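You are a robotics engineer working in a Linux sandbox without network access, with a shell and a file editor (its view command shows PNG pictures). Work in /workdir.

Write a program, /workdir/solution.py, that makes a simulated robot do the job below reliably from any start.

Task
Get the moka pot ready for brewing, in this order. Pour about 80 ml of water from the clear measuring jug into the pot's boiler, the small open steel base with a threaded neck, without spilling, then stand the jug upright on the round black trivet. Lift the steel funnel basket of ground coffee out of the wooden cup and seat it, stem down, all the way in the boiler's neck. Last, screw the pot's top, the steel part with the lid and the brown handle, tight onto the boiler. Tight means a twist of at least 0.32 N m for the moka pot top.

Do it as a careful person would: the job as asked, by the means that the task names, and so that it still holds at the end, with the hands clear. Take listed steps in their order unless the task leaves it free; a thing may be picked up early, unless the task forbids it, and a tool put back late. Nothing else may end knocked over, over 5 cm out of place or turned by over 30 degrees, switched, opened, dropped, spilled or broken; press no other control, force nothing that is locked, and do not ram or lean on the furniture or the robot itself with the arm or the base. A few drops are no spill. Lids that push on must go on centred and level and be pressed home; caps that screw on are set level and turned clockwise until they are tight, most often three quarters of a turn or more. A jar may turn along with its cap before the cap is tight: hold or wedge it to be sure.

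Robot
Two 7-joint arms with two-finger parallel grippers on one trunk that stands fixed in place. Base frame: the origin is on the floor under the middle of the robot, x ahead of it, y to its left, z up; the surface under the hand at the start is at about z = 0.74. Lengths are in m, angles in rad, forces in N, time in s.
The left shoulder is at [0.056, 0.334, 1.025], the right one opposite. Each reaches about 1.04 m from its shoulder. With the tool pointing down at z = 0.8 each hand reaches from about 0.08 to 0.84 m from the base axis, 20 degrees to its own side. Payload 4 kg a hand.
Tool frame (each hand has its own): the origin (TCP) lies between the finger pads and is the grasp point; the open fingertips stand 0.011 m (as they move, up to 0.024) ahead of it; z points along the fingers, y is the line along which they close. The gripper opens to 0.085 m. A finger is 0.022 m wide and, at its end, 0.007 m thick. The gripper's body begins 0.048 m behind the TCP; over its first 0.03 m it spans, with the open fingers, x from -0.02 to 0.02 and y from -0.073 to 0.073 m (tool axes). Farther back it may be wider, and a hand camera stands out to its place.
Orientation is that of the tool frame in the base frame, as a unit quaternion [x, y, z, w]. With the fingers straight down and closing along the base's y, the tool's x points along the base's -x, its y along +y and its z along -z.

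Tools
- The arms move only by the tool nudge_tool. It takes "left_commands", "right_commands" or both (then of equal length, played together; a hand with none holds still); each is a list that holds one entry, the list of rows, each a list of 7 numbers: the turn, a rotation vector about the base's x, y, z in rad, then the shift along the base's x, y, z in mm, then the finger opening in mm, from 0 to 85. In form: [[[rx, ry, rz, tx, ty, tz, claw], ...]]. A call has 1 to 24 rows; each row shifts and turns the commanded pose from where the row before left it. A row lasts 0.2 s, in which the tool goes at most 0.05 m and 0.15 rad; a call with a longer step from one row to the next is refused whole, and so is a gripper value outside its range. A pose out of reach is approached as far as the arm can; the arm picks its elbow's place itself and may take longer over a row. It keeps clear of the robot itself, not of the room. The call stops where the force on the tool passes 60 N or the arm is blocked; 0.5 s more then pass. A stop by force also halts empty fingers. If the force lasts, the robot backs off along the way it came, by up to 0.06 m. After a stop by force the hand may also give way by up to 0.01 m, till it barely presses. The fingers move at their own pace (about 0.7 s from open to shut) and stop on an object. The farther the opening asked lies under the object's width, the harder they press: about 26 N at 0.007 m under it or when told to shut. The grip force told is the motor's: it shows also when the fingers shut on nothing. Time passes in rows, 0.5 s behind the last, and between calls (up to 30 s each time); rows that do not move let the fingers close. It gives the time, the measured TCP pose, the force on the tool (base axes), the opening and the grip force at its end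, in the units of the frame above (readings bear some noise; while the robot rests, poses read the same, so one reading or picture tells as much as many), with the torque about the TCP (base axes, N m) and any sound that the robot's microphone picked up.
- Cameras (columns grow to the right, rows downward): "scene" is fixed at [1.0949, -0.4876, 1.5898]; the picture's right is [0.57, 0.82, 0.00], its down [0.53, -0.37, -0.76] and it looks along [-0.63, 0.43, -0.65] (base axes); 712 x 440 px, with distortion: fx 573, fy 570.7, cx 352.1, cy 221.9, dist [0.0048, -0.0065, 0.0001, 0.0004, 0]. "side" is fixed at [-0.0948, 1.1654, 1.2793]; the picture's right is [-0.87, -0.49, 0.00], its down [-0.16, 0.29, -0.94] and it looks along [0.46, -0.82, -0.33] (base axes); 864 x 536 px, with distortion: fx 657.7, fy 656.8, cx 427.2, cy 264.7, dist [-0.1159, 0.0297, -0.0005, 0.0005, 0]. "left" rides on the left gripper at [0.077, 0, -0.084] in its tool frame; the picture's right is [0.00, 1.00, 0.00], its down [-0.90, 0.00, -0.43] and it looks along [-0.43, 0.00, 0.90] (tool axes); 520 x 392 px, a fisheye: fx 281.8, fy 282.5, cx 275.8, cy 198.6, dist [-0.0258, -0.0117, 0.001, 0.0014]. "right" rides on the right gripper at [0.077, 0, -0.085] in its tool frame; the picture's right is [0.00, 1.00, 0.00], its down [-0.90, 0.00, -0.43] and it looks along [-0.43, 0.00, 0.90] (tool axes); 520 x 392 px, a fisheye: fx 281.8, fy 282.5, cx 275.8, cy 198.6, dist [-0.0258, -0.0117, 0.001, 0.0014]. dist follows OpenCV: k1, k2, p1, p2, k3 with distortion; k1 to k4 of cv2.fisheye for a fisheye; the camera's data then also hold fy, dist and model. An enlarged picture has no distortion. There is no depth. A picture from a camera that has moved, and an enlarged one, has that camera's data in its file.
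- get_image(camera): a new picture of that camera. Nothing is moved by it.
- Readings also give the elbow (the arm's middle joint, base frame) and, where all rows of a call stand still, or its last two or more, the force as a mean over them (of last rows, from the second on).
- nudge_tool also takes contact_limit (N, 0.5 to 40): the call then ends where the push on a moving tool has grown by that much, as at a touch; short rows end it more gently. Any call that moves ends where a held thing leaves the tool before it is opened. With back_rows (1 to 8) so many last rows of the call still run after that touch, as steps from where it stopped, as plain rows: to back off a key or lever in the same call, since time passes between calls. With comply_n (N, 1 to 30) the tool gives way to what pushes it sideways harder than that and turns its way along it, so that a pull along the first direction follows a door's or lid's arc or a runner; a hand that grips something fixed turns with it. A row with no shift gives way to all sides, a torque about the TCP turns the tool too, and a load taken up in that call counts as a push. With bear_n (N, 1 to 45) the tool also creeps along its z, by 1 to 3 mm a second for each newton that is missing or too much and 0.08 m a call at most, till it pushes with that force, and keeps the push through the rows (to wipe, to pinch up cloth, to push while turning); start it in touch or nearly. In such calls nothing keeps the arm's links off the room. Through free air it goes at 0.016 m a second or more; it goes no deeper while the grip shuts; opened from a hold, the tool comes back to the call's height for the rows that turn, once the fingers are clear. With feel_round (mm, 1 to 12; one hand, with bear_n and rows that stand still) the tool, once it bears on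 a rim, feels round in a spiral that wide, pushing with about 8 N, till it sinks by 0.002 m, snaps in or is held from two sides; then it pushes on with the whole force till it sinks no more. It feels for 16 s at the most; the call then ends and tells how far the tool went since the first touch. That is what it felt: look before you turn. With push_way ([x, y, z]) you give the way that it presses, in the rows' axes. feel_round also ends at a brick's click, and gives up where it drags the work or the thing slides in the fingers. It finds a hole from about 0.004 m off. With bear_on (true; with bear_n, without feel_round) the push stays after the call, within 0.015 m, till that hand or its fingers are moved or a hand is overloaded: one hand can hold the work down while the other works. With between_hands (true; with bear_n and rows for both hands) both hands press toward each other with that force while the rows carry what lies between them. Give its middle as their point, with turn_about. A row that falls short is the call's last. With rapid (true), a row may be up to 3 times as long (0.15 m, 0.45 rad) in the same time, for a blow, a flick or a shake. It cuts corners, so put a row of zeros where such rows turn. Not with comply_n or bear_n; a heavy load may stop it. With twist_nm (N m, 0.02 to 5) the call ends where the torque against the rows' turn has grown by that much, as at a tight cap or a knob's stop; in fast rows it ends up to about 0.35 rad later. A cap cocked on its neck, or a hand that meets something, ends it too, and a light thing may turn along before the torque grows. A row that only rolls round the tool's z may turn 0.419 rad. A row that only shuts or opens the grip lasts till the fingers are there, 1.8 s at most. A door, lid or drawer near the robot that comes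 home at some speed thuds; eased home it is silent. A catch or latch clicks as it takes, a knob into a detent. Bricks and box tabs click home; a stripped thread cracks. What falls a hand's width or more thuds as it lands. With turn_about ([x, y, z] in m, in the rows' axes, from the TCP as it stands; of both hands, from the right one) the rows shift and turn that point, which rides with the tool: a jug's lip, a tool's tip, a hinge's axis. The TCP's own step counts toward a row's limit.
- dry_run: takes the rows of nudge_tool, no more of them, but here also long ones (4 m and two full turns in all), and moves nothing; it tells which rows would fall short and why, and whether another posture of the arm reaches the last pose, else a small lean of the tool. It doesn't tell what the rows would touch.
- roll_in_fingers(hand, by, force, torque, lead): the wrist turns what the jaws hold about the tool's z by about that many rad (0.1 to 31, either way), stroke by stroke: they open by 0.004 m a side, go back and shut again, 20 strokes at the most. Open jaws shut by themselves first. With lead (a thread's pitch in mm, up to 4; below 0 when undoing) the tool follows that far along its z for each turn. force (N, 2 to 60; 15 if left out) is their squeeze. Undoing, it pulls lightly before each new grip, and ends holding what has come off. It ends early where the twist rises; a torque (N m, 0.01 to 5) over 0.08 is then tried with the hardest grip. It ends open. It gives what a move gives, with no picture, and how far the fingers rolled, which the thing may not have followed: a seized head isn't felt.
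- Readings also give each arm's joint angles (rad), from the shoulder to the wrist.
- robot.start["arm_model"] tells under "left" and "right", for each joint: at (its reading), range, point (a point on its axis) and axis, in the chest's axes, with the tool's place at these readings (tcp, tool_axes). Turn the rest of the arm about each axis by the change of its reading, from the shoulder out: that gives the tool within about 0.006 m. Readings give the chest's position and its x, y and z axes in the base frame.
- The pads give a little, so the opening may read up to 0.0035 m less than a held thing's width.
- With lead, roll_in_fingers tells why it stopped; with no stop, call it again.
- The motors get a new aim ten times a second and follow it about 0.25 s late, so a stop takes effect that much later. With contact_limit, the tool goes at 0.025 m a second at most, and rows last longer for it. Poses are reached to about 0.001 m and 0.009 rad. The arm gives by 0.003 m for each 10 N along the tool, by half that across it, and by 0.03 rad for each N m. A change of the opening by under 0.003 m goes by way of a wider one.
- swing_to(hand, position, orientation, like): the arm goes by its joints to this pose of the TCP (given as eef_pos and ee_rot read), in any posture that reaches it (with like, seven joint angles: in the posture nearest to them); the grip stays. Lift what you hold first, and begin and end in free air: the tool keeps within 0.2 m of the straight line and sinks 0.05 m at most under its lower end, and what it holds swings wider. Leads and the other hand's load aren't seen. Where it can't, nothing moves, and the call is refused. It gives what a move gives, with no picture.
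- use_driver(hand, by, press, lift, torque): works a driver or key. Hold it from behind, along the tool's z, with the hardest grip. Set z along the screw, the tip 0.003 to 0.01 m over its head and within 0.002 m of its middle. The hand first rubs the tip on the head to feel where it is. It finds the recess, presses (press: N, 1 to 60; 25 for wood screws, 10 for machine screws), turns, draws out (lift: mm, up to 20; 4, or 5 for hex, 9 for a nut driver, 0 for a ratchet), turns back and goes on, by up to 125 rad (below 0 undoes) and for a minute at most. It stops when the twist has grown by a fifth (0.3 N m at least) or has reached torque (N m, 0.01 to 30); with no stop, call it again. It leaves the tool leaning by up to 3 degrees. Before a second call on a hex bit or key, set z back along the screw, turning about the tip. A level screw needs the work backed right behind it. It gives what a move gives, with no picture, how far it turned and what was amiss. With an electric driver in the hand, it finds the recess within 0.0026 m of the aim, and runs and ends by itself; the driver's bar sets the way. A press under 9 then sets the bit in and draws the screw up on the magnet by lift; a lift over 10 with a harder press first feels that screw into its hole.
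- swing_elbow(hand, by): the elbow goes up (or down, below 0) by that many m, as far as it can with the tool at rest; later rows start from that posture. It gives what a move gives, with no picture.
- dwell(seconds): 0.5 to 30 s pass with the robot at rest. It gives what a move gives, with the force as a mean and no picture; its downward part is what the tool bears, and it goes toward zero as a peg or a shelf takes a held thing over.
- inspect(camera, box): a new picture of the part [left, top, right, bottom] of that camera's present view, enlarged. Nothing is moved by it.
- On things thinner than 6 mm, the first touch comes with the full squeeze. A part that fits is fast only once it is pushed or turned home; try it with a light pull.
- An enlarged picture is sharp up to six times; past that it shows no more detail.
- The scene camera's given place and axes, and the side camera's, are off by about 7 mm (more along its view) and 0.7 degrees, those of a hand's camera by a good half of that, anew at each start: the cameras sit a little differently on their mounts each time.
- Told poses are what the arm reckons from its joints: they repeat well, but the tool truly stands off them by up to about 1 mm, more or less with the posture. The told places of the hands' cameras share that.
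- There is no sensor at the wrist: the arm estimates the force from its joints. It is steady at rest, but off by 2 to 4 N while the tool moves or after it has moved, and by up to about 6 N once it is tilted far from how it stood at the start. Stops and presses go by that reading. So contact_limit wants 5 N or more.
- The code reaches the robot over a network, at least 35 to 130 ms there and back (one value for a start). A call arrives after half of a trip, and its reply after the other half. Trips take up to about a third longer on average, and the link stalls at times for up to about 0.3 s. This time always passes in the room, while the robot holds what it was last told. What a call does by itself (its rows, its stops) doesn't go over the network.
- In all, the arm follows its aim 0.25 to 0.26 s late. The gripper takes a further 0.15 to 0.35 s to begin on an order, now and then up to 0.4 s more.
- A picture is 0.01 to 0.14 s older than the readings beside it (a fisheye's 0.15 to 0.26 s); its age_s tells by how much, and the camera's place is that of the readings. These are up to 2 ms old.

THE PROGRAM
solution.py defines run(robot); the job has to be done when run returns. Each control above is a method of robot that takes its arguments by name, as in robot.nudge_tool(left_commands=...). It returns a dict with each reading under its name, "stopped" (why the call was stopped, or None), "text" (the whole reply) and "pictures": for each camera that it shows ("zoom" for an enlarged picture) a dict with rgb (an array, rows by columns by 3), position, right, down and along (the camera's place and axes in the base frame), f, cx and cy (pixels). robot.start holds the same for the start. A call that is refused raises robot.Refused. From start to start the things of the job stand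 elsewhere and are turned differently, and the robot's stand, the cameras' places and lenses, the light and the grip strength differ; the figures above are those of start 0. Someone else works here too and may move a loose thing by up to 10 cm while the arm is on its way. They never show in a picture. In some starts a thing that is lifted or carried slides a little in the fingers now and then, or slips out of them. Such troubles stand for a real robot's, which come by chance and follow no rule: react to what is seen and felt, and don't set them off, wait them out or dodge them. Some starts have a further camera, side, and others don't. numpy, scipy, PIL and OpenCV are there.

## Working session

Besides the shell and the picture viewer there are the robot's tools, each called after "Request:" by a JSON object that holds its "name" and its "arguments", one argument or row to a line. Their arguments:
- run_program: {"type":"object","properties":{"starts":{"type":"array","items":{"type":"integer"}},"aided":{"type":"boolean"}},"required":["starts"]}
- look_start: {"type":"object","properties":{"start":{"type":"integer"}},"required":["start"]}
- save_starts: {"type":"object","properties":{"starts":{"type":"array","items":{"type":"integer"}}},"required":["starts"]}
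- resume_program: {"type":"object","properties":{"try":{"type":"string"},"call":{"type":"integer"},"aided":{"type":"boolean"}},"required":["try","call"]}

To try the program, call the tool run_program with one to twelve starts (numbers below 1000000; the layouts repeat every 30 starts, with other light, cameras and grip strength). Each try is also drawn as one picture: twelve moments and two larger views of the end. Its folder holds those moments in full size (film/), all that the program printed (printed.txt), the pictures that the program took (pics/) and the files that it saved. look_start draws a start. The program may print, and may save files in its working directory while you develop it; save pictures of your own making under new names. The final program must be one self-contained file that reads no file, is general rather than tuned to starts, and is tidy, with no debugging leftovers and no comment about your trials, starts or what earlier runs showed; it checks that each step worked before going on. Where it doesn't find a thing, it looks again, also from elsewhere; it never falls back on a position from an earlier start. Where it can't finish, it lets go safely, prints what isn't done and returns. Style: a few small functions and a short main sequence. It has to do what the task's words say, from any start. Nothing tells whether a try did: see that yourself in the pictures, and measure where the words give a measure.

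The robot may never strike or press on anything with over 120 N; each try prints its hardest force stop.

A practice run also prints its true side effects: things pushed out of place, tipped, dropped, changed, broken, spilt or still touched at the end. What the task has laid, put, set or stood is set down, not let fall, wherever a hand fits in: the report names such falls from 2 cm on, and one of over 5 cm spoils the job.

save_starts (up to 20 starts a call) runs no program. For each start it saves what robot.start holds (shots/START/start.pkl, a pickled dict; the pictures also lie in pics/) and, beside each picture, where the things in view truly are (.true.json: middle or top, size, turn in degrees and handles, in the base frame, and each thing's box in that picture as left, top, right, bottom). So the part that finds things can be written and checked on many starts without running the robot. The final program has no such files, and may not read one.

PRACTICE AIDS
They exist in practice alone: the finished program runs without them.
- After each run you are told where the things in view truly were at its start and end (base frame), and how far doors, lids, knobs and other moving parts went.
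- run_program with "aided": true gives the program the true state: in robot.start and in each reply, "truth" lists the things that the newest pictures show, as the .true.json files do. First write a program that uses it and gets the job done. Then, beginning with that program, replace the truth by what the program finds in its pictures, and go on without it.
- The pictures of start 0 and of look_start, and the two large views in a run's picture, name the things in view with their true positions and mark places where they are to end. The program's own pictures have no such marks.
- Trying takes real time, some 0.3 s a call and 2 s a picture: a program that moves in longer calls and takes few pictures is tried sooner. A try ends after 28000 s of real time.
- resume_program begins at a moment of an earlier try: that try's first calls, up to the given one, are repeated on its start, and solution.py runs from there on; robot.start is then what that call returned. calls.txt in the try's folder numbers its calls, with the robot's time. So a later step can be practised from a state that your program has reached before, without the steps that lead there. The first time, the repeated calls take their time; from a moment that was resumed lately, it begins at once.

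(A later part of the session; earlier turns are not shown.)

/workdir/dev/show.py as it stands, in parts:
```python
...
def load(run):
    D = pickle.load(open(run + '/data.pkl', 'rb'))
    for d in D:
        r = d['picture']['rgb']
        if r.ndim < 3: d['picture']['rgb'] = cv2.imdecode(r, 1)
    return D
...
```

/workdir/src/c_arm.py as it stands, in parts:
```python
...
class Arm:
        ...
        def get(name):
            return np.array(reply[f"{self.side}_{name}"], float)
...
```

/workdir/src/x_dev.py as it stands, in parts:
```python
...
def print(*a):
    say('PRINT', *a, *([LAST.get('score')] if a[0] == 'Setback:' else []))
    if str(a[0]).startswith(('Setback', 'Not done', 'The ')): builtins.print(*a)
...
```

```bash
cd /workdir; ls dev runs | head -150; cat dev/brief.sh dev/log.sh dev/probe_head.sh dev/show.py dev/sub.py; nproc
```

```text
dev:
base.py
brief.sh
geo.py
jugvol.py
kin.py
log.sh
m1.png
m2.png
mont.py
p2.py
plans.py
probe_head.sh
show.py
sub.py
summ.py
t1.py
t2.py
t3.py
t4.py
t5.py
truths.py
v1.py
v2.py
v3.py
v4.py
v5.py
v6.py
v7.py
v8.py

runs:
003_start0
004_start0
005_start3
006_start3
007_start0
008_start0
009_start3
010_start3
011_start3
012_start3
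013_start3
014_start3
015_start1
015_start2
015_start4
015_start5
015_start7
016_start4
017_start4
018_start4
019_start4
020_start4
020_start8
021_start4
022_start4
023_start4
024_start0
024_start1
025_start0
026_start0
027_start0
028_start32
028_start40
028_start47
029_start40
029_start47
#!/bin/sh
# brief.sh RUN : the telling lines of the logs
for d in runs/$1*; do echo "== $d"; grep -v "ml 0.0\|hand same\|\] fly\|PRINT twist\|STOPPED.*as much as was asked\|spent\|${2:-@@@}" $d/log.txt | sed 's/stopped in row.*far along[^[]*//' | cut -c1-140; grep "twist" $d/log.txt | awk '{printf "%s:%s ", $4, $(NF-1)} END {print ""}'; done
#!/bin/sh
# log.sh RUN [grep -v pattern]
for d in runs/$1*; do echo "== $d"; grep -v "ml 0.0\|hand same\|${2:-@@@}" $d/log.txt | cut -c1-170; done
#!/bin/sh
cd /workdir; cat src/a_geometry.py src/b_vision.py src/c_arm.py > solution.py; cat >> solution.py <<'EOT'

np.set_printoptions(precision=1, suppress=True, linewidth=200)
T, CLOCK, GRIP = {}, [0], [0]
_call = Arm.call
def _logged(self, tool, **a):
    o = _call(self, tool, **a)
    for t in o.get('truth', []): T[t['name']] = {**T.get(t['name'], {}), **t}
    CLOCK[0] = o.get('clock', CLOCK[0]); GRIP[0] = o.get(self.side + '_gripper_force', GRIP[0])
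    return o
Arm.call = _logged
LOG = open('log.txt', 'w')
def say(*a): print(*a, file=LOG, flush=True)
EOT
cat >> solution.py
"""show.py RUNGLOB COLS WIDTH [filter: tag substring or n1-n2]  -> /tmp/m.png"""
import sys, glob, pickle, cv2, numpy as np
def load(run):
    D = pickle.load(open(run + '/data.pkl', 'rb'))
    for d in D:
        r = d['picture']['rgb']
        if r.ndim < 3: d['picture']['rgb'] = cv2.imdecode(r, 1)
    return D
def montage(ims, cols, w, out='/tmp/m.png'):
    H = max(int(i.shape[0] * w / i.shape[1]) for i, _ in ims); H = min(H, w)
    rows = (len(ims) + cols - 1) // cols
    M = np.zeros((rows * H, cols * w, 3), np.uint8)
    for k, (i, label) in enumerate(ims):
        s = min(w / i.shape[1], H / i.shape[0])
        i = cv2.resize(i[..., ::-1], None, fx=s, fy=s, interpolation=cv2.INTER_AREA if s < 1 else cv2.INTER_CUBIC)[:H, :w].copy()
        cv2.putText(i, label, (3, 13), 0, 0.42, (0, 255, 255), 1)
        M[k // cols * H:k // cols * H + i.shape[0], k % cols * w:k % cols * w + i.shape[1]] = i
    cv2.imwrite(out, M)
if __name__ == '__main__':
    ims = []
    for run in sorted(glob.glob('runs/' + sys.argv[1] + '*')):
        for d in load(run):
            keep = len(sys.argv) < 5
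            for f in sys.argv[4:]:
                if f[0].isdigit():
                    a, b = (f.split('-') * 2)[:2]; keep |= int(a) <= d['n'] <= int(b)
                else: keep |= f in '/'.join(d['tag'])
            if keep: ims.append((d['picture']['rgb'], f"{run.split('start')[1]}:{d['n']} {d['side'][0]} {d['tag'][-2]}"))
    print(len(ims)); montage(ims, int(sys.argv[2]), int(sys.argv[3]))
def sub(path, *pairs):
    s=open(path).read()
    for a,b in pairs:
        assert a in s, (path, a)
        s=s.replace(a,b)
    open(path,'w').write(s)
def between(path, a, b):
    s=open(path).read(); i=s.index(a); return s[i:s.index(b,i)]
2
```

```bash
cd /workdir; sed 's/stopped in row.*far along[^[]*//' runs/028_start32/log.txt | grep -v "ml 0.0" | cut -c1-190 | tail -90
```

```text
[69] fly r [ 0.37  -0.158  0.922] strain 0.59 [ 0.4  0.4  0.   1.8 -0.1  1.2 -0.3] [ 0.4  0.4  0.   1.8 -0.1  1.2 -0.2] t 140.9
[70] sure jug 0.21 [-1.4 -3.4  0. ]
[79] fly r [ 0.492 -0.24   0.977] strain 0.8 [-0.3  0.7  0.   1.4 -0.7  1.6  2.4] [-0.3  0.7 -0.1  1.5 -0.7  1.6  2.4] t 163.8
[80] confirm r jug True [0.63, 0.73, 0.75] err [-0.2  0.6  0. ] 113 [ 0.459 -0.145]
[82] sure jug 0.03 [-0.7  5.   0. ]
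[86] jug in hand same 0 0.35 sag 0.5 [-3.1  1.5  0.3] tilt 29.8 true 31 lip err [-2.5  1.4  1.2] used [-3.1 -1.1  3.3]
[88] fly l [0.502 0.315 0.996] strain 0.8 [ 0.6  0.6  0.   1.7  1.   1.5 -2.4] [ 0.6  0.6  0.   1.7  1.   1.5 -2.4] t 179.0
[90] fly r [ 0.535 -0.096  0.958] strain 0.68 [ 0.   0.6  0.   1.7 -0.9  1.1  2.1] [-0.   0.6 -0.1  1.7 -0.9  1.1  2.1] t 183.4
[91] jug in hand same 0 0.43 sag 1.5 [ 0.3  0.5 -2.4] tilt 31.4 true 31 lip err [-3.   0.2  1.8] used [-3.5  0.6  2.7]
[92] confirm l boiler True [0.66] err [-0.9  3.3 -0. ] 0 [0.535 0.128]
[96] jug in hand NEW 1 0.57 sag 0.8 [-1.9 -1.9 -0.7] tilt 49.9 true 51 lip err [-0.4  2.9  1.6] used [-0.4  2.9  1.6]
[100] jug in hand same 1 0.53 sag 1.0 [-1.9 -0.1 -0.8] tilt 51.9 true 52 lip err [ 1.6  2.2 -0.8] used [ 2.5  2.6 -0.3]
[104] jug in hand same 1 0.53 sag 1.2 [-1.9 -0.1 -1.3] tilt 53.4 true 54 lip err [2.  2.6 0.3] used [2.8 3.  0.8]
[108] jug in hand NEW 1 0.58 sag 3.7 [-1.1 -0.7 -2.5] tilt 57.5 true 55 lip err [ 1.2 -3.1 -5.2] used [ 1.2 -3.1 -5.2]
[112] jug in hand NEW 1 0.5 sag 1.1 [-2.1 -0.6 -1. ] tilt 53.6 true 54 lip err [1.6 1.9 0.1] used [1.6 1.9 0.1]
[116] jug in hand same 1 0.59 sag 0.9 [-2.2 -1.7 -0.6] tilt 57.0 true 58 lip err [0.6 2.2 0.6] used [-0.   1.9  0.3]
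[120] jug in hand same 1 0.6 sag 0.9 [-2.2 -1.6 -0.8] tilt 58.7 true 59 lip err [ 0.8  2.4 -0.7] used [-0.4  1.9 -1. ]
[124] jug in hand same 1 0.62 sag 0.9 [-2.4 -1.9 -0.8] tilt 60.3 true 61 lip err [0.6 2.3 0.5] used [-0.3  1.8  0.3]
[126]   ml 29.1 0.61 t 206.8
[128]   ml 28.1 0.63 t 208.0
[130] jug in hand same 1 0.6 sag 1.0 [-2.5 -1.3 -1.1] tilt 61.7 true 62 lip err [-0.1  2.5 -0.7] used [-0.5  1.9 -0.7]
[133]   ml 66.3 0.61 t 211.4
[135]   ml 71.7 0.62 t 212.6
[137]   ml 76.3 0.73 t 216.5
[137] PRINT The boiler holds about 76 ml of water.
[137] ==== step True clock 216.5 wall 497
[139] fly l [0.36 0.6  1.18] strain 0.77 [ 1.   0.1  0.   1.4  0.4  1.6 -1.3] [ 1.   0.1 -0.   1.4  0.4  1.6 -1.4] t 221.0
[141] fly r [ 0.386 -0.013  1.042] strain 0.62 [ 0.3  0.2  0.   2.  -1.   1.   1.9] [ 0.1  0.2 -0.2  2.  -0.9  1.   1.9] t 226.1
[142] jug in hand same 0 0.58 sag 1.0 [-3.6 -0.3  0.3] tilt 29.6 true 30 lip err [ 1.4  3.  -1. ] used [1.2 2.2 0.3]
[143] confirm l trivet True [0.71] err [ 1.1 -0.   0. ] 0 [0.394 0.114]
[145] fly r [0.383 0.088 0.952] strain 0.68 [ 0.5  0.4  0.   2.  -1.3  0.7  2.1] [ 0.3  0.5 -0.3  2.  -1.2  0.6  2. ] t 230.2
[146] sure trivet 0.51 [-0.2  0.6  0. ]
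[147] jug in hand same 0 0.71 sag 1.2 [-2.4 -0.8 -1. ] tilt 30.2 true 31 lip err [0.9 1.9 1.6] used [1.2 1.8 2. ]
[153] confirm r jug True [0.54, 0.76, 0.82] err [-0.3  1.2  0.8] 90 [0.383 0.113]
[153] ==== step True clock 242.3 wall 553
[156] fly r [0.817 0.066 0.933] strain 0.59 [ 0.3  1.   0.   1.1  1.8 -0.5 -1.6] [ 0.3  1.  -0.1  1.1  1.9 -0.4 -1.6] t 258.7
[157] confirm r funnel True [0.51, 0.87] err [-1.9  0.5  1. ] -1 [0.845 0.108]
[159] confirm r jar True [0.89] err [-1.1 -0.5  0. ] 0 [0.83  0.208]
[161] fly r [0.839 0.099 0.86 ] strain 0.76 [ 0.3  1.2  0.   0.9  1.8 -0.5 -1.6] [ 0.3  1.2 -0.1  0.9  1.9 -0.5 -1.6] t 262.0
[162] sure funnel 0.84 [ 1.5 -0.4 -0.2]
[165]   ! STOPPED right nudge_tool stopped in row 8 (right hand): the held thing left the tool; the commanded pose is now the measured one
[165] PRINT Setback: the right hand does not get where it should (stopped in row 8 (right hand): the held thing left the tool; the commanded pose is now the measured one) None
[172] fly r [0.82  0.071 0.932] strain 0.66 [ 0.3  1.   0.   1.   1.9 -0.6 -1.7] [ 0.3  1.  -0.1  1.   2.  -0.5 -1.7] t 277.2
[173] confirm r funnel True [0.92, 0.93] err [-5.9 -2.6  0.6] 0 [0.84  0.102]
[175] confirm r jar True [0.89] err [-0.6  0.   0. ] 0 [0.83  0.208]
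[177] fly r [0.836 0.091 0.858] strain 0.87 [ 0.2  1.4  0.   0.7  1.7 -0.9 -1.3] [ 0.2  1.4 -0.2  0.7  1.9 -0.8 -1.3] t 280.8
[178] sure funnel 0.91 [ 0.9 -0.5 -0. ]
[182] funnel in hand 0.79 [-4.6 -0.  15.4] [ 0.928 -0.034 -0.372] tilt 0.5 true 1 err [-0.1  0.8 -1.3]
[184]   ! STOPPED right nudge_tool stopped in row 8 (right hand): the held thing left the tool; the commanded pose is now the measured one
[184]   > ['heard: thud']
[184] PRINT Setback: the right hand does not get where it should (stopped in row 8 (right hand): the held thing left the tool; the commanded pose is now the measured one) None
[190] fly r [0.822 0.056 0.922] strain 0.77 [ 0.2  1.2  0.   0.8  1.7 -0.9 -1.3] [ 0.2  1.2 -0.   0.9  1.7 -0.9 -1.3] t 296.7
[191] confirm r funnel True [0.85, 0.86] err [-6.5 -2.8  0.1] 0 [0.842 0.1  ]
[193] confirm r jar True [0.94] err [-1.1 -0.4  0. ] 0 [0.83  0.208]
[195] MOVED coffee funnel basket [0.843, 0.1, 0.8] -29.0 [0.836, 0.104, 0.8] -29.0 19
[195] fly r [0.837 0.088 0.857] strain 0.86 [ 0.2  1.4  0.   0.7  1.7 -0.9 -1.3] [ 0.2  1.3 -0.   0.7  1.7 -0.9 -1.2] t 300.3
[196] PRINT Setback: the funnel seems to have been moved [0.27]
[203] fly r [0.823 0.054 0.921] strain 0.77 [ 0.2  1.2  0.   0.9  1.7 -0.9 -1.2] [ 0.2  1.2 -0.   0.9  1.7 -0.9 -1.2] t 309.4
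[204] confirm r funnel True [0.27, 0.34, 0.87] err [-14.5   1.4  -0.6] 1 [0.827 0.108]
[206] confirm r jar True [0.93] err [-1.5 -0.4  0. ] 0 [0.83  0.208]
[208] fly r [0.82  0.098 0.857] strain 0.82 [ 0.3  1.3  0.   0.8  1.7 -0.8 -0.9] [ 0.2  1.3 -0.   0.8  1.7 -0.8 -0.9] t 313.1
[209] sure funnel 0.85 [ 0.8 -0.1  0.3]
[211] MOVED wooden grounds cup [0.837, 0.101, 0.778] -70.0 [0.841, 0.107, 0.778] -62.0 0
[212] MOVED wooden grounds cup [0.841, 0.107, 0.778] -62.0 [0.82, 0.113, 0.778] -61.0 0
[212]   ! STOPPED right nudge_tool stopped in row 3 (right hand): the held thing left the tool; the commanded pose is now the measured one
[212] PRINT Setback: the right hand does not get where it should (stopped in row 3 (right hand): the held thing left the tool; the commanded pose is now the measured one) None
[219] fly r [0.797 0.074 0.93 ] strain 0.56 [ 0.3  1.   0.   1.2  1.7 -0.5 -1. ] [ 0.2  1.  -0.2  1.2  1.8 -0.4 -1. ] t 328.6
[220] confirm r funnel True [0.39, 0.66] err [-13.4  -1.   -0.5] 0 [0.808 0.116]
[223] fly r [0.778 0.08  0.926] strain 0.44 [ 0.3  1.   0.   1.3  1.3 -0.5 -0.7] [ 0.3  0.9 -0.1  1.3  1.3 -0.5 -0.7] t 333.6
[224] confirm r funnel True [0.5, 0.87] err [-14.2  -1.5   0.6] 1 [0.807 0.115]
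[226] confirm r jar True [0.91] err [-1.1 -0.6  0. ] 0 [0.83  0.207]
[228] fly r [0.798 0.108 0.859] strain 0.53 [ 0.4  1.1  0.   1.2  1.3 -0.5 -0.7] [ 0.3  1.1 -0.1  1.2  1.3 -0.4 -0.6] t 337.3
[229] sure funnel 0.76 [ 1.1 -0.1  0.3]
[234] funnel in hand 0.72 [-4.9 -0.  17.1] [ 0.84  -0.076 -0.538] tilt 19.2 true 21 err [-1.5 -0.5  1. ]
[236] fly r [ 0.561 -0.011  0.891] strain 0.68 [ 0.1  0.9  0.   1.4  2.1 -1.3 -1. ] [ 0.1  0.9  0.   1.4  2.1 -1.3 -0.9] t 350.3
[237] confirm r boiler True [0.59] err [-0.3 -0.4 -0. ] 0 [0.536 0.125]
[238] funnel in hand 0.78 [-4.5  0.2 17.2] [ 0.852 -0.083 -0.516] tilt 1.5 true 2 err [ 0.2 -1.6  1.4]
[241] funnel in hand 0.79 [-5.3 -0.  17.4] [ 0.845 -0.082 -0.528] tilt 1.0 true 3 err [ 0.4 -1.5  0.9]
[242]   ! STOPPED right nudge_tool stopped in row 20 (right hand): the force on the tool changed by as much as was asked; the commanded pose now 
[242] PRINT flange above neck [0.0002 0.0003 0.0084]
[246] confirm r funnel True [0.72, 0.77] err [-4.3 -2.8 -0.3] 0 [0.536 0.125]
[246] PRINT seated [ 0.      0.0006 -0.0012] [ 0.1245 -0.0934  0.9878]
[246] PRINT Setback: the funnel does not sit in the boiler's neck None
[250] ==== step False clock 370.2 wall 860
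[251] fly l [0.36 0.6  1.18] strain 0.77 [ 1.   0.1  0.   1.4  0.4  1.6 -1.3] [ 1.   0.1 -0.   1.4  0.4  1.6 -1.4] t 371.1
[251] ==== step True clock 371.1 wall 860
[253] fly r [ 0.36 -0.6   1.18] strain 0.77 [-1.   0.1  0.   1.4 -0.4  1.6  1.3] [-1.   0.1  0.   1.4 -0.4  1.6  1.4] t 385.3
[253] ==== step True clock 385.3 wall 873
[253] PRINT Not done: seating the funnel, screwing the top on
[253] spent {'nudge_tool': array([112.    , 459.6896]), 'swing_to': array([ 32.    , 151.0809]), 'get_image': array([ 8.    , 15.8469]), 'inspect': array([ 86.    , 193.8237]), 'dry_run': ar
```

```bash
cd /workdir; python dev/show.py 024_start1 4 390 take_funnel seat_funnel see_held_funnel; ls runs/024_start1 runs/024_start1/film; cat shots/0/*scene*.true.json 2>/dev/null | head -c 3000; ls shots/0 shots/0/pics
```

```text
6
runs/024_start1:
calls.txt
data.pkl
film
film.png
log.txt
pics
printed.txt
solution.py

runs/024_start1/film:
00_0s.png
01_32s.png
02_51s.png
03_87s.png
04_110s.png
05_134s.png
06_158s.png
07_186s.png
08_225s.png
09_292s.png
10_342s.png
11_387s.png
shots/0:
pics
start.pkl

shots/0/pics:
000_left.json
000_left.png
000_left.true.json
000_right.json
000_right.png
000_right.true.json
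000_scene.json
000_scene.png
000_scene.true.json
000_side.json
000_side.png
000_side.true.json
```

View /tmp/m.png

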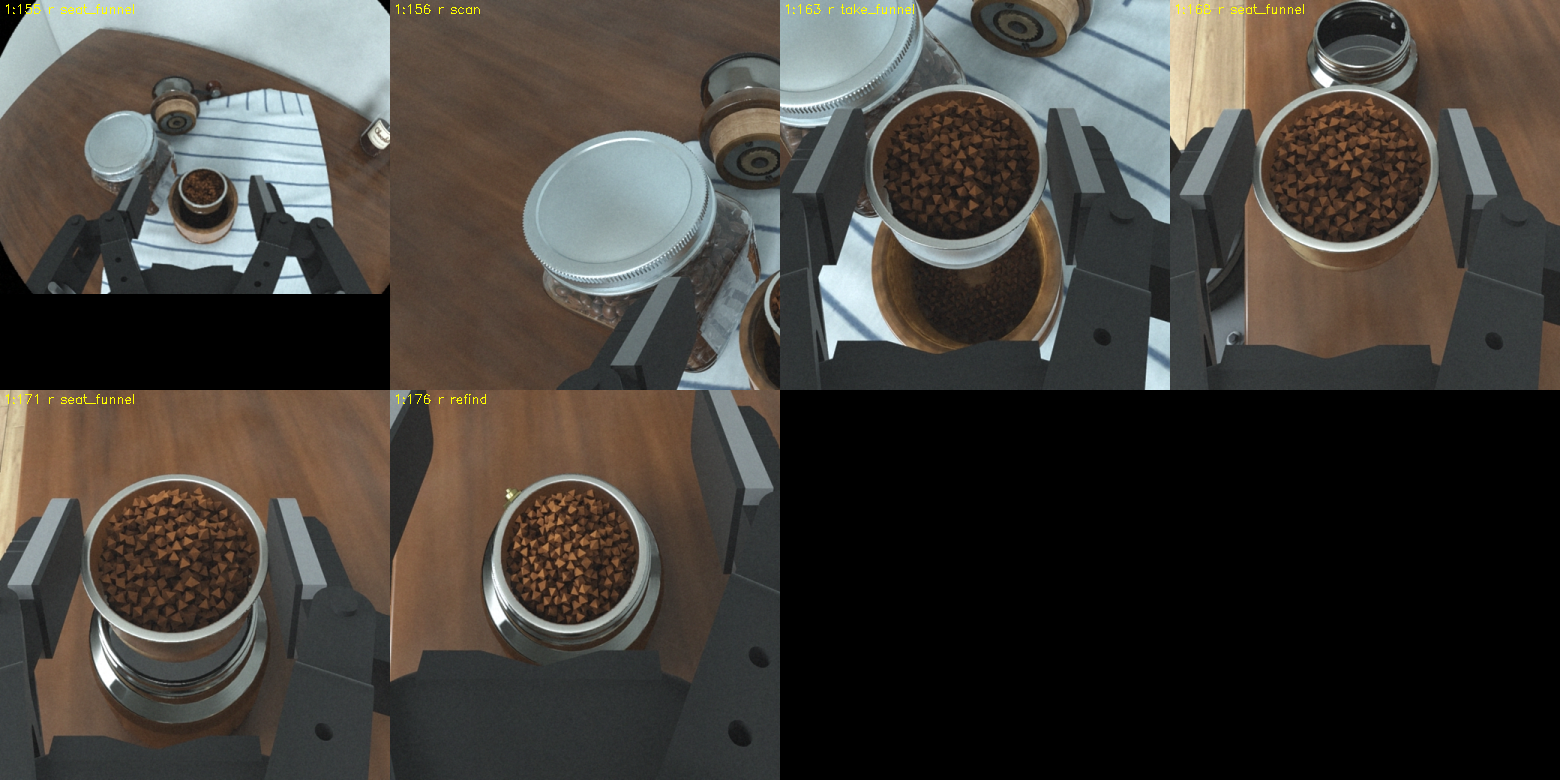

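```bash
cd /workdir; sed 's/stopped in row.*far along[^[]*//' runs/028_start47/log.txt | grep -v "ml 0.0\|hand same 1" | cut -c1-170 | sed -n '30,200p' | grep -n "jug in hand\|top\|STOP\|PRINT\|funnel\|====\|heard" | cut -c1-165 | head -70; cat runs/029_start47/log.txt | cut -c1-200 | head -40
```

```text
1:[55] ==== step True clock 113.3 wall 163
5:[60] PRINT Setback: the jug seems to have been moved [0.1]
13:[85] jug in hand NEW 0 0.26 sag 4.0 [ 4.4  0.8 -3.1] tilt 33.5 true 33 lip err [ 1.9 -3.3  4.9] used [ 1.9 -3.3  4.9]
16:[90] jug in hand NEW 0 0.48 sag 10.7 [-6.   1.   1.5] tilt 37.3 true 38 lip err [0.7 2.  0.2] used [0.7 2.  0.2]
18:[95] jug in hand NEW 1 0.46 sag 11.0 [-5.1  2.2  1.4] tilt 49.7 true 50 lip err [-4.1  1.6 -0. ] used [-4.1  1.6 -0. ]
19:[123] jug in hand NEW 1 0.46 sag 11.1 [-4.9 -0.4  0.9] tilt 60.7 true 61 lip err [-4.6  2.1 -0.5] used [-4.6  2.1 -0.5]
26:[137] jug in hand NEW 1 0.48 sag 11.0 [-4.8  4.5  1.2] tilt 61.8 true 62 lip err [-4.2  0.9 -0.2] used [-4.2  0.9 -0.2]
29:[142] PRINT Setback: the boiler holds too little water None
32:[150] jug in hand same 0 0.65 sag 11.4 [-4.8  6.   0.5] tilt 30.3 true 31 lip err [-4.9  1.3  1.6] used [-6.4  1.3  2.2]
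35:[155] jug in hand NEW 1 0.54 sag 11.5 [-5.6  1.5 -0. ] tilt 50.2 true 51 lip err [-6.9  2.6  0.9] used [-6.9  2.6  0.9]
37:[160] jug in hand NEW 1 0.39 sag 11.4 [-5.6 -2.2  0.6] tilt 50.6 true 51 lip err [-2.1  1.5 -0.4] used [-2.1  1.5 -0.4]
39:[165] jug in hand NEW 1 0.46 sag 14.0 [-11.1   1.1   3.5] tilt 53.7 true 54 lip err [-1.5  2.2  0. ] used [-1.5  2.2  0. ]
54:[235] jug in hand NEW 1 0.46 sag 14.1 [-10.6   5.2   3.5] tilt 58.1 true 58 lip err [-5.7  1.  -0.9] used [-5.7  1.  -0.9]
56:[240] jug in hand NEW 1 0.54 sag 14.1 [-11.2   2.7   3.5] tilt 58.7 true 59 lip err [-9.3  2.4 -0.6] used [-9.3  2.4 -0.6]
58:[245] jug in hand NEW 1 0.46 sag 13.9 [-10.9   8.1   4. ] tilt 58.6 true 59 lip err [-11.8   1.6  -0.5] used [-11.8   1.6  -0.5]
60:[250] jug in hand NEW 1 0.47 sag 14.0 [-10.5   5.4   3.6] tilt 59.7 true 60 lip err [-15.4   2.7  -0. ] used [-15.4   2.7  -0. ]
62:[255] jug in hand NEW 1 0.42 sag 14.1 [-10.3   7.8   3.6] tilt 60.3 true 61 lip err [-13.9   2.5  -0.1] used [-13.9   2.5  -0.1]
64:[260] jug in hand NEW 1 0.5 sag 14.0 [-10.9   3.7   3.9] tilt 60.4 true 61 lip err [-13.3   3.3  -0. ] used [-13.3   3.3  -0. ]
67:[270] jug in hand NEW 1 0.5 sag 13.9 [-10.9   0.8   3.9] tilt 61.0 true 61 lip err [-8.3  1.9 -0.6] used [-8.3  1.9 -0.6]
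70:[275] PRINT The boiler holds about 73 ml of water.
71:[275] ==== step True clock 307.1 wall 1006
74:[281] jug in hand same 0 0.68 sag 14.4 [-14.7   1.7   4.6] tilt 30.3 true 31 lip err [-0.1  3.5 -1.9] used [-1.7  1.6  1.9]
78:[287] jug in hand same 0 0.69 sag 15.2 [-11.9   2.4   3.6] tilt 31.4 true 32 lip err [-0.3  2.1 -0.1] used [-1.8  2.9  3.9]
80:[293] ==== step True clock 343.2 wall 1084
82:[297] confirm r funnel True [0.55, 0.84] err [-0.8 -2.   3.7] 0 [0.796 0.055]
85:[302] sure funnel 0.77 [ 0.2 -0.4 -0. ]
86:[306] funnel in hand 0.79 [-6.9  0.9 18. ] [ 0.924  0.006 -0.381] tilt 10.9 true 12 err [-0.1 -1.1 -1.5]
89:[311] funnel in hand 0.86 [-7.1  0.7 17.9] [ 0.929 -0.011 -0.371] tilt 0.9 true 2 err [-0.1 -1.4 -1.2]
90:[314] funnel in hand 0.85 [-7.1  0.9 18.1] [ 0.929 -0.011 -0.371] tilt 0.2 true 1 err [ 1.  -0.9 -1.8]
92:[315]   ! STOPPED right nudge_tool stopped in row 16 (right hand): the force on the tool changed by as much as was asked; the commanded pose now 
93:[315] PRINT flange above neck [ 0.     -0.0001  0.016 ]
94:[316] PRINT Setback: the funnel does not go into the boiler's neck None
97:[322] funnel in hand 0.85 [-6.9  0.7 18.5] [ 0.994 -0.017 -0.107] tilt 15.5 true 16 err [-0.  -0.9 -1.2]
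98:[325] funnel in hand 0.82 [-7.   0.8 19.6] [ 0.995 -0.02  -0.094] tilt 0.9 true 2 err [ 0.3 -0.7 -1.8]
99:[326]   ! STOPPED right nudge_tool stopped in row 23 (right hand): the force on the tool changed by as much as was asked; the commanded pose now 
100:[326] PRINT flange above neck [-0.0002 -0.0005  0.0037]
101:[330] confirm r funnel True [0.83, 0.84] err [-3.2 -3.8  1.5] 0 [ 0.436 -0.118]
102:[330] PRINT seated [ 0.0008 -0.0016  0.0005] [ 0.0375 -0.0187  0.9991]
103:[330] ==== step True clock 407.5 wall 1267
106:[335] confirm r top True [0.87, 0.64] err [-0.9 -0.4 -0. ] 94 [ 0.579 -0.2  ]
108:[338] sure top 0.84 [ 1.1 -1.2  0. ]
109:[342] top in hand same 0.57 [ -1.    1.1 -11.2] w 0.0804 true tilt 0 err [-0.1  0.1  0.1]
110:[344]   ! STOPPED right nudge_tool stopped in row 9 (right hand): the held thing left the tool; the commanded pose is now the measured one
111:[344] PRINT Setback: the right hand does not get where it should (stopped in row 9 (right hand): the held thing left the tool; the commanded pose is now the meas
114:[353] confirm r top False [0.06, 0.68] err [63.3  0.6 18. ]  [ 0.579 -0.2  ]
115:[355] confirm r top False [0.35, 0.51] err [155.3  52.6  18. ]  [ 0.671 -0.148]
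116:[356] confirm r top False [0.38, 0.68] err [203.3  76.6  18. ]  [ 0.719 -0.124]
117:[359] confirm r top False [0.36, 0.66] err [155.3  48.6  18. ]  [ 0.671 -0.152]
118:[360] confirm r top False [0.35, 0.47] err [-76.7  84.6  18. ]  [ 0.439 -0.116]
119:[361] confirm r top False [0.38, 0.56] err [179.3 140.6  18. ]  [ 0.695 -0.06 ]
120:[364] confirm r top False [0.38, 0.79] err [203.3  44.6  18. ]  [ 0.719 -0.156]
121:[365] confirm r top False [0.36, 0.7] err [155.3  20.6  18. ]  [ 0.671 -0.18 ]
122:[366] confirm r top False [0.42, 0.44] err [-64.7  72.6  18. ]  [ 0.451 -0.128]
123:[369] confirm r top False [0.5, 0.49] err [-64.7  92.6  18. ]  [ 0.451 -0.108]
124:[370] confirm r top False [0.35, 0.69] err [159.3  60.6  18. ]  [ 0.675 -0.14 ]
125:[371] confirm r top False [0.34, 0.51] err [ 3.3 68.6 18. ]  [ 0.519 -0.132]
126:[372] PRINT Setback: lost sight of the top None
128:[380] confirm r top False [0.46, 0.55] err [-271.8  -19.    18. ]  [ 0.244 -0.22 ]
129:[381] confirm r top False [0.52, 0.63] err [156.2 265.   18. ]  [0.672 0.064]
130:[382] confirm r top False [0.51, 0.45] err [-87.8  69.   18. ]  [ 0.428 -0.132]
132:[385] confirm l top False [0.42, 0.36] err [-267.8  397.    18. ]  [0.248 0.196]
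133:[386] confirm l top False [0.4, 0.41] err [-87.8 117.   18. ]  [ 0.428 -0.084]
134:[387] confirm l top False [0.38, 0.54] err [136.2  97.   18. ]  [ 0.652 -0.104]
136:[390] confirm l top False [0.49, 0.7] err [214.2 341.   18. ]  [0.73 0.14]
137:[391] confirm l top False [0.45, 0.53] err [334.2 397.   18. ]  [0.85  0.196]
138:[392] confirm l top False [0.43, 0.82] err [10.2 93.  18. ]  [ 0.526 -0.108]
140:[395] confirm r top False [0.47, 0.74] err [194.2 285.   18. ]  [0.71  0.084]
141:[396] confirm r top False [0.41, 0.68] err [ 266.2 -399.    18. ]  [ 0.782 -0.6  ]
142:[397] confirm r top False [0.47, 0.81] err [326.2 289.   18. ]  [0.842 0.088]
144:[400] confirm r top False [0.47, 0.52] err [-277.8 -131.    18. ]  [ 0.238 -0.332]
grip t 8.0 tcp [ 579.7 -199.8  822.5] rel [-0.2  0.3 -9.5] tilt 0 w 0.0809 F 22.0 2.5 
(None, 0.015, 0.005) t 9.3 tcp [ 579.9 -199.9  836. ] rel [ -0.1   0.1 -10. ] tilt 0 w 0.0809 F 21.5 -3.2 
('wait',) t 13.9 tcp [ 579.8 -199.9  835.9] rel [ -0.1   0.2 -10.1] tilt 0 w 0.0809 F 21.7 -1.6 
(None, 0.03, 0.005) t 15.4 tcp [ 579.8 -199.9  852.5] rel [-0.1  0.2 -9.5] tilt 0 w 0.0809 F 22.0 -2.7 
((0.56, -0.05), 0.03, 0.025) t 17.6 tcp [559.8 -50.1 851.5] rel [ 0.1  0.2 -7.5] tilt 3 w 0.0809 F 22.1 -0.8 
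((0.42, 0.1), 0.03, 0.025) t 19.1 tcp [491.8  24.2 852.2] rel [-0.2  0.2 -6.8] tilt 3 w 0.0809 F 21.8 -0.8 
((0.42, 0.28), 0.03, 0.025) t 19.9 tcp [491.8  24.2 852. ] rel [-0.2  0.2 -7. ] tilt 3 w 0.0809 F 21.4 -0.8 
((0.42, 0.1), 0.03, 0.025) t 20.6 tcp [491.8  24.2 852. ] rel [-0.2  0.2 -7. ] tilt 3 w 0.0809 F 21.6 -0.9 
((0.42, 0.28), 0.03, 0.025) t 21.4 tcp [491.8  24.2 852.1] rel [-0.2  0.2 -6.9] tilt 3 w 0.0809 F 21.6 -0.7 
((0.42, 0.1), 0.03, 0.025) t 22.1 tcp [491.8  24.2 852.1] rel [-0.2  0.2 -6.9] tilt 3 w 0.0809 F 21.6 -1.3 
('wait',) t 26.6 tcp [491.8  24.2 852.1] rel [-0.2  0.2 -6.9] tilt 3 w 0.0809 F 21.5 -0.8 
((0.42, 0.28), 0.03, 0.008) t 28.1 tcp [490.9  24.9 852.4] rel [ 0.1  0.1 -6.6] tilt 3 w 0.0809 F 21.6 -1.7 
((0.42, 0.1), 0.03, 0.008) t 28.9 tcp [490.9  24.9 852.3] rel [ 0.1  0.1 -6.7] tilt 3 w 0.0809 F 21.6 -1.3 
(None, 0.06, 0.025) t 30.0 tcp [490.8  24.6 878.4] rel [ 0.3  0.2 -6.6] tilt 4 w 0.0809 F 22.2 -9.4 
((0.42, 0.28), 0.06, 0.025) t 30.8 tcp [489.6  31.2 878.8] rel [-0.3  0.4 -7.2] tilt 4 w 0.0809 F 21.6 -8.9 
((0.42, 0.1), 0.06, 0.025) t 31.5 tcp [489.6  31.2 878.7] rel [-0.3  0.4 -7.3] tilt 4 w 0.0809 F 21.6 -9.0 
((0.42, 0.28), 0.06, 0.025) t 32.2 tcp [489.6  31.2 878.7] rel [-0.3  0.4 -7.3] tilt 4 w 0.0809 F 22.0 -8.3 
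((0.42, 0.1), 0.06, 0.025) t 33.0 tcp [489.5  31.1 878.7] rel [-0.2  0.5 -7.3] tilt 4 w 0.0809 F 21.6 -7.9 
(None, 0.2, 0.025) t 34.7 tcp [480.7  26.9 912.2] rel [ 1.3  0.7 -6.1] tilt 20 w 0.0809 F 21.5 3.8 stopped in row 6 (right hand): the force on the tool passed 
```

```bash
cd /workdir; sed 's/stopped in row.*far along[^[]*//' runs/028_start40/log.txt | grep -v "ml 0.0\|hand same 1" | cut -c1-170 | grep "jug in hand\|STOP\|PRINT\|funnel\|====\|heard" | cut -c1-165 | head -30; cat runs/029_start40/log.txt | cut -c1-200 | head -20; tail -30 runs/029_start47/solution.py
```

```text
[13] confirm l funnel True [0.53, 0.91] err [-1.9  4.  -0.5] -1 [0.745 0.061]
[36] ==== step True clock 76.6 wall 112
[55] ==== step True clock 113.5 wall 162
[60] PRINT Setback: the jug seems to have been moved [0.16]
[86] jug in hand same 0 0.73 sag -0.7 [-1.2 -0.1  1.4] tilt 29.5 true 30 lip err [-0.7  0.6 -0.2] used [-0.7 -0.3 -0.3]
[92] jug in hand NEW 0 0.5 sag 3.9 [-4.7  0.1  4.2] tilt 33.9 true 35 lip err [-0.9  2.4 -1.6] used [-0.9  2.4 -1.6]
[101] jug in hand NEW 1 0.47 sag 4.5 [-2.7 -1.8  2.8] tilt 52.3 true 53 lip err [ 1.6  1.2 -0.9] used [ 1.6  1.2 -0.9]
[117] jug in hand NEW 1 0.42 sag 4.6 [-2.9 -5.3  2.3] tilt 57.6 true 58 lip err [ 5.6  1.9 -1.1] used [ 5.6  1.9 -1.1]
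[121] jug in hand NEW 1 0.46 sag 4.8 [-2.5 -3.5  1.6] tilt 59.4 true 60 lip err [ 8.4  3.3 -0.8] used [ 8.4  3.3 -0.8]
[145] PRINT The boiler holds about 74 ml of water.
[145] ==== step True clock 218.1 wall 561
[151] jug in hand same 0 0.71 sag 4.8 [-2.4 -2.9  2.1] tilt 29.9 true 30 lip err [ 2.2 -0.2 -1.8] used [ 1.7  0.2 -1.6]
[156] jug in hand NEW 0 0.6 sag 9.6 [-4.7 -2.5  3.7] tilt 34.7 true 36 lip err [ 2.9  0.6 -0.3] used [ 2.9  0.6 -0.3]
[162] ==== step True clock 249.7 wall 624
[166] confirm r funnel True [0.54, 0.83] err [-1.8 -0.9  2.6] 0 [0.745 0.056]
[171] sure funnel 0.75 [ 0.9 -0.6 -0.1]
[175] funnel in hand 0.77 [-7.6  0.2 17.1] [ 0.927  0.009 -0.375] tilt 9.9 true 11 err [ 0.1 -0.8 -1.5]
[177]   ! STOPPED right nudge_tool stopped in row 23 (right hand): the held thing left the tool; the commanded pose is now the measured one
[177]   > ['heard: thud']
[177] PRINT Setback: the right hand does not get where it should (stopped in row 23 (right hand): the held thing left the tool; the commanded pose is now the measure
[184] confirm r funnel False [0.03, 0.15] err [226.2  74.1  41. ]  [0.745 0.056]
[192] PRINT Setback: lost sight of the funnel None
[215] PRINT Setback: could not find the funnel None
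[237] PRINT Setback: could not find the funnel None
[259] PRINT Setback: could not find the funnel None
[263] ==== step False clock 472.7 wall 973
[264] ==== step True clock 473.5 wall 974
[265] ==== step True clock 474.2 wall 975
[265] PRINT Not done: seating the funnel, screwing the top on
grip t 9.8 tcp [ 530.1 -200.8  822. ] rel [  0.8  -0.1 -10. ] tilt 0 w 0.0808 F 43.2 1.2 
(None, 0.015, 0.005) t 11.3 tcp [ 530.5 -200.3  836.7] rel [  1.3   0.5 -10.3] tilt 0 w 0.0808 F 43.6 -3.6 
('wait',) t 15.9 tcp [ 530.5 -200.4  836.8] rel [  0.4   0.5 -10.2] tilt 0 w 0.0808 F 43.8 -4.0 
(None, 0.03, 0.005) t 17.5 tcp [ 530.6 -200.4  852.3] rel [ 0.4  0.4 -9.7] tilt 0 w 0.0808 F 43.3 -2.9 
((0.56, -0.05), 0.03, 0.025) t 19.6 tcp [559.6 -49.5 852.1] rel [ 0.5  0.4 -9.9] tilt 0 w 0.0808 F 44.0 -2.0 
((0.42, 0.1), 0.03, 0.025) t 23.3 tcp [435.3  82.7 851.7] rel [  1.3  -0.3 -10.3] tilt 0 w 0.0808 F 43.7 -2.2 
((0.42, 0.28), 0.03, 0.025) t 24.1 tcp [435.5  82.5 851.7] rel [  1.5   0.5 -10.3] tilt 0 w 0.0808 F 43.8 -2.5 
((0.42, 0.1), 0.03, 0.025) t 24.8 tcp [435.5  82.5 851.8] rel [  1.5   0.5 -10.2] tilt 0 w 0.0808 F 43.9 -2.7 
((0.42, 0.28), 0.03, 0.025) t 25.6 tcp [435.5  82.5 851.7] rel [  1.5   0.5 -10.3] tilt 0 w 0.0808 F 43.4 -2.8 
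((0.42, 0.1), 0.03, 0.025) t 26.3 tcp [435.5  82.5 851.7] rel [  1.5   0.5 -10.3] tilt 0 w 0.0808 F 43.9 -3.1 
('wait',) t 30.9 tcp [435.5  82.5 851.7] rel [  1.5   0.5 -10.3] tilt 0 w 0.0808 F 43.9 -2.9 
((0.42, 0.28), 0.03, 0.008) t 34.3 tcp [434.8  91.2 852.4] rel [ 0.8  0.2 -9.6] tilt 0 w 0.0808 F 42.9 -3.4 
((0.42, 0.1), 0.03, 0.008) t 35.1 tcp [434.7  91.3 852.5] rel [ 0.7  0.3 -9.5] tilt 0 w 0.0808 F 43.5 -3.5 
(None, 0.06, 0.025) t 35.8 tcp [434.7  91.3 852.4] rel [ 0.7  0.3 -9.6] tilt 0 w 0.0808 F 44.0 -3.4 
((0.42, 0.28), 0.06, 0.025) t 36.6 tcp [434.7  91.3 852.4] rel [ 0.7  0.3 -9.6] tilt 0 w 0.0808 F 43.6 -3.1 
((0.42, 0.1), 0.06, 0.025) t 37.4 tcp [434.7  91.3 852.4] rel [ 0.7  0.3 -9.6] tilt 0 w 0.0808 F 43.9 -2.9 
((0.42, 0.28), 0.06, 0.025) t 38.1 tcp [434.7  91.3 852.4] rel [ 0.7  0.3 -9.6] tilt 0 w 0.0808 F 43.0 -3.2 
((0.42, 0.1), 0.06, 0.025) t 38.9 tcp [434.7  91.3 852.4] rel [ 0.7  0.3 -9.6] tilt 0 w 0.0808 F 43.5 -3.1 
(None, 0.2, 0.025) t 39.7 tcp [434.7  91.3 852.4] rel [ 0.7  0.3 -9.6] tilt 0 w 0.0808 F 43.2 -2.8 
((0.42, 0.28), 0.2, 0.025) t 40.4 tcp [434.7  91.3 852.4] rel [ 0.7  0.3 -9.6] tilt 0 w 0.0808 F 43.3 -2.5 
    o = _call(self, tool, **a)
    for t in o.get('truth', []): T[t['name']] = {**T.get(t['name'], {}), **t}
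    CLOCK[0] = o.get('clock', CLOCK[0]); GRIP[0] = o.get(self.side + '_gripper_force', GRIP[0])
    return o
Arm.call = _logged
LOG = open('log.txt', 'w')
def say(*a): print(*a, file=LOG, flush=True)
def run(robot):
    arm = Arm(robot, "right")
    for t in robot.start["truth"]: T[t['name']] = t
    def lid(): return np.array(T['moka pot lid']['centre']) - UP * 0.004
    def take():
        t = T['moka pot top']; g = Pose(lid() - 0.01 * UP, pointing(deg(t['yaw'] + 180)))
        if abs(arm.roll_at(g)) > 2.2: g = Pose(g.p, pointing(deg(t['yaw'])))
        arm.holding = None; arm.opening = 85.0
        arm.fly(g + UP * 0.04, floor=0.9); arm.go(g, step=0.01); arm.grip(0); arm.holding = 'top'
    def note(what, s): say(what, 't', round(CLOCK[0], 1), 'tcp', arm.pose.p * 1000, 'rel', (arm.pose.inverse() @ lid()) * 1000, 'tilt', T['moka pot top']['tilt'], 'w', arm.width, 'F', GRIP[0], arm.force[2], (s or '')[:60])
    take(); note('grip', None)
    z = 0.822
    path = [(None, 0.015, 0.005), ('wait',), (None, 0.03, 0.005), ((0.56, -0.05), 0.03, 0.025), ((0.42, 0.1), 0.03, 0.025)]
    path += [((0.42, 0.28), 0.03, 0.025), ((0.42, 0.1), 0.03, 0.025)] * 2 + [('wait',)] + [((0.42, 0.28), 0.03, 0.008), ((0.42, 0.1), 0.03, 0.008)]
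    path += [(None, 0.06, 0.025)] + [((0.42, 0.28), 0.06, 0.025), ((0.42, 0.1), 0.06, 0.025)] * 2 + [(None, 0.2, 0.025)] + [((0.42, 0.28), 0.2, 0.025), ((0.42, 0.1), 0.2, 0.025)] * 2
    for p in path:
        if p[0] == 'wait': s = arm.send([np.zeros(6)] * 20)
        else: s = arm.move(Pose([*(p[0] or arm.pose.p[:2]), z + p[1]], arm.pose.R), step=p[2])
        note(p, s)
        if s:
            arm.let_go(85, arm.pose + UP * 0.05)
            if T['moka pot top']['tilt'] > 5: return
            take(); arm.move(arm.pose + UP * 0.03, step=0.01); note('regrip', None)
```

```bash
cd /workdir; python - <<'E'
import json
d=json.load(open('shots/0/pics/000_scene.true.json'))
for t in (d if isinstance(d,list) else d.get('things',d)): print({k:v for k,v in t.items() if k!='box'})
E
grep -n "34[0-9]\]" runs/028_start47/log.txt | cut -c1-200; cat runs/028_start47/printed.txt | tail -12; ls runs/028_start47/film; sed -n 340,350p runs/028_start47/calls.txt | cut -c1-200; python dev/show.py 028_start47 4 390 335 338 342 353-356 364
```

```text
{'name': 'measuring jug', 'centre': [0.476, -0.356, 0.812], 'size': [0.173, 0.12, 0.145], 'yaw': -166.0, 'tilt': 0, 'foot_top_z': [0.74, 0.885], 'handles': [[0.398, -0.375, 0.82]]}
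{'name': 'moka boiler', 'centre': [0.452, 0.239, 0.771], 'size': [0.08, 0.073, 0.063], 'yaw': 167.0, 'tilt': 0, 'foot_top_z': [0.74, 0.803]}
{'name': 'trivet', 'top': [0.507, 0.438, 0.754], 'size': [0.098, 0.098], 'yaw': 145.0}
{'name': 'coffee funnel basket', 'centre': [0.842, 0.104, 0.8], 'size': [0.055, 0.055, 0.058], 'yaw': -33.0, 'tilt': 12, 'foot_top_z': [0.765, 0.836]}
{'name': 'moka boiler neck', 'top': [0.455, 0.238, 0.746], 'size': [0.051, 0.051], 'yaw': -66.0}
{'name': 'moka pot lid', 'centre': [0.63, -0.15, 0.836], 'handles': [[0.63, -0.15, 0.852]], 'moves': 'turns', 'axis': [-1.0, 0.0, 0.0], 'pivot': [0.63, -0.108, 0.832], 'now': -0.0, 'shut_open': [0.0, 112.0]}
{'name': 'moka pot top', 'centre': [0.63, -0.131, 0.787], 'size': [0.12, 0.081, 0.094], 'yaw': -90.0, 'tilt': 0, 'foot_top_z': [0.74, 0.834]}
{'name': 'trivet', 'centre': [0.507, 0.438, 0.747], 'size': [0.144, 0.144, 0.014], 'yaw': 145.0, 'tilt': 0, 'foot_top_z': [0.74, 0.754]}
{'name': 'steel measuring spoon', 'centre': [0.637, -0.333, 0.743], 'size': [0.139, 0.042, 0.016], 'yaw': 75.0, 'tilt': 7, 'foot_top_z': [0.726, 0.759]}
{'name': 'jar lid', 'centre': [0.831, 0.208, 0.863], 'size': [0.088, 0.088, 0.017], 'yaw': 8.0, 'tilt': 0, 'foot_top_z': [0.854, 0.871]}
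166:[342] top in hand same 0.57 [ -1.    1.1 -11.2] w 0.0804 true tilt 0 err [-0.1  0.1  0.1]
167:[344]   ! STOPPED right nudge_tool stopped in row 9 (right hand): the held thing left the tool; the commanded pose is now the measured one
168:[344] PRINT Setback: the right hand does not get where it should (stopped in row 9 (right hand): the held thing left the tool; the commanded pose is now the measured one) None
169:[349] fly l [0.36 0.6  1.18] strain 0.77 [ 1.   0.1  0.   1.4  0.4  1.6 -1.3] [ 1.   0.1 -0.   1.4  0.4  1.6 -1.4] t 436.9
Setback: the jug seems to have been moved
Setback: the boiler holds too little water
The boiler holds about 73 ml of water.
Setback: the funnel does not go into the boiler's neck
Setback: the right hand does not get where it should (stopped in row 9 (right hand): the held thing left the tool; the commanded pose is now the measured one)
Setback: lost sight of the top
Setback: could not find the top
Setback: could not find the top
Setback: could not find the top
Not done: screwing the top on
00_0s.png
01_38s.png
02_67s.png
03_99s.png
04_126s.png
05_169s.png
06_213s.png
07_264s.png
08_333s.png
09_419s.png
10_527s.png
11_631s.png
340 427.5 s nudge_tool
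341 429.1 s nudge_tool
342 429.1 s inspect
343 429.2 s dry_run
344 431.6 s nudge_tool
345 432.3 s nudge_tool
346 433.3 s nudge_tool
347 435.1 s nudge_tool
348 436.1 s nudge_tool
349 436.9 s swing_to
350 437.9 s nudge_tool
8
```

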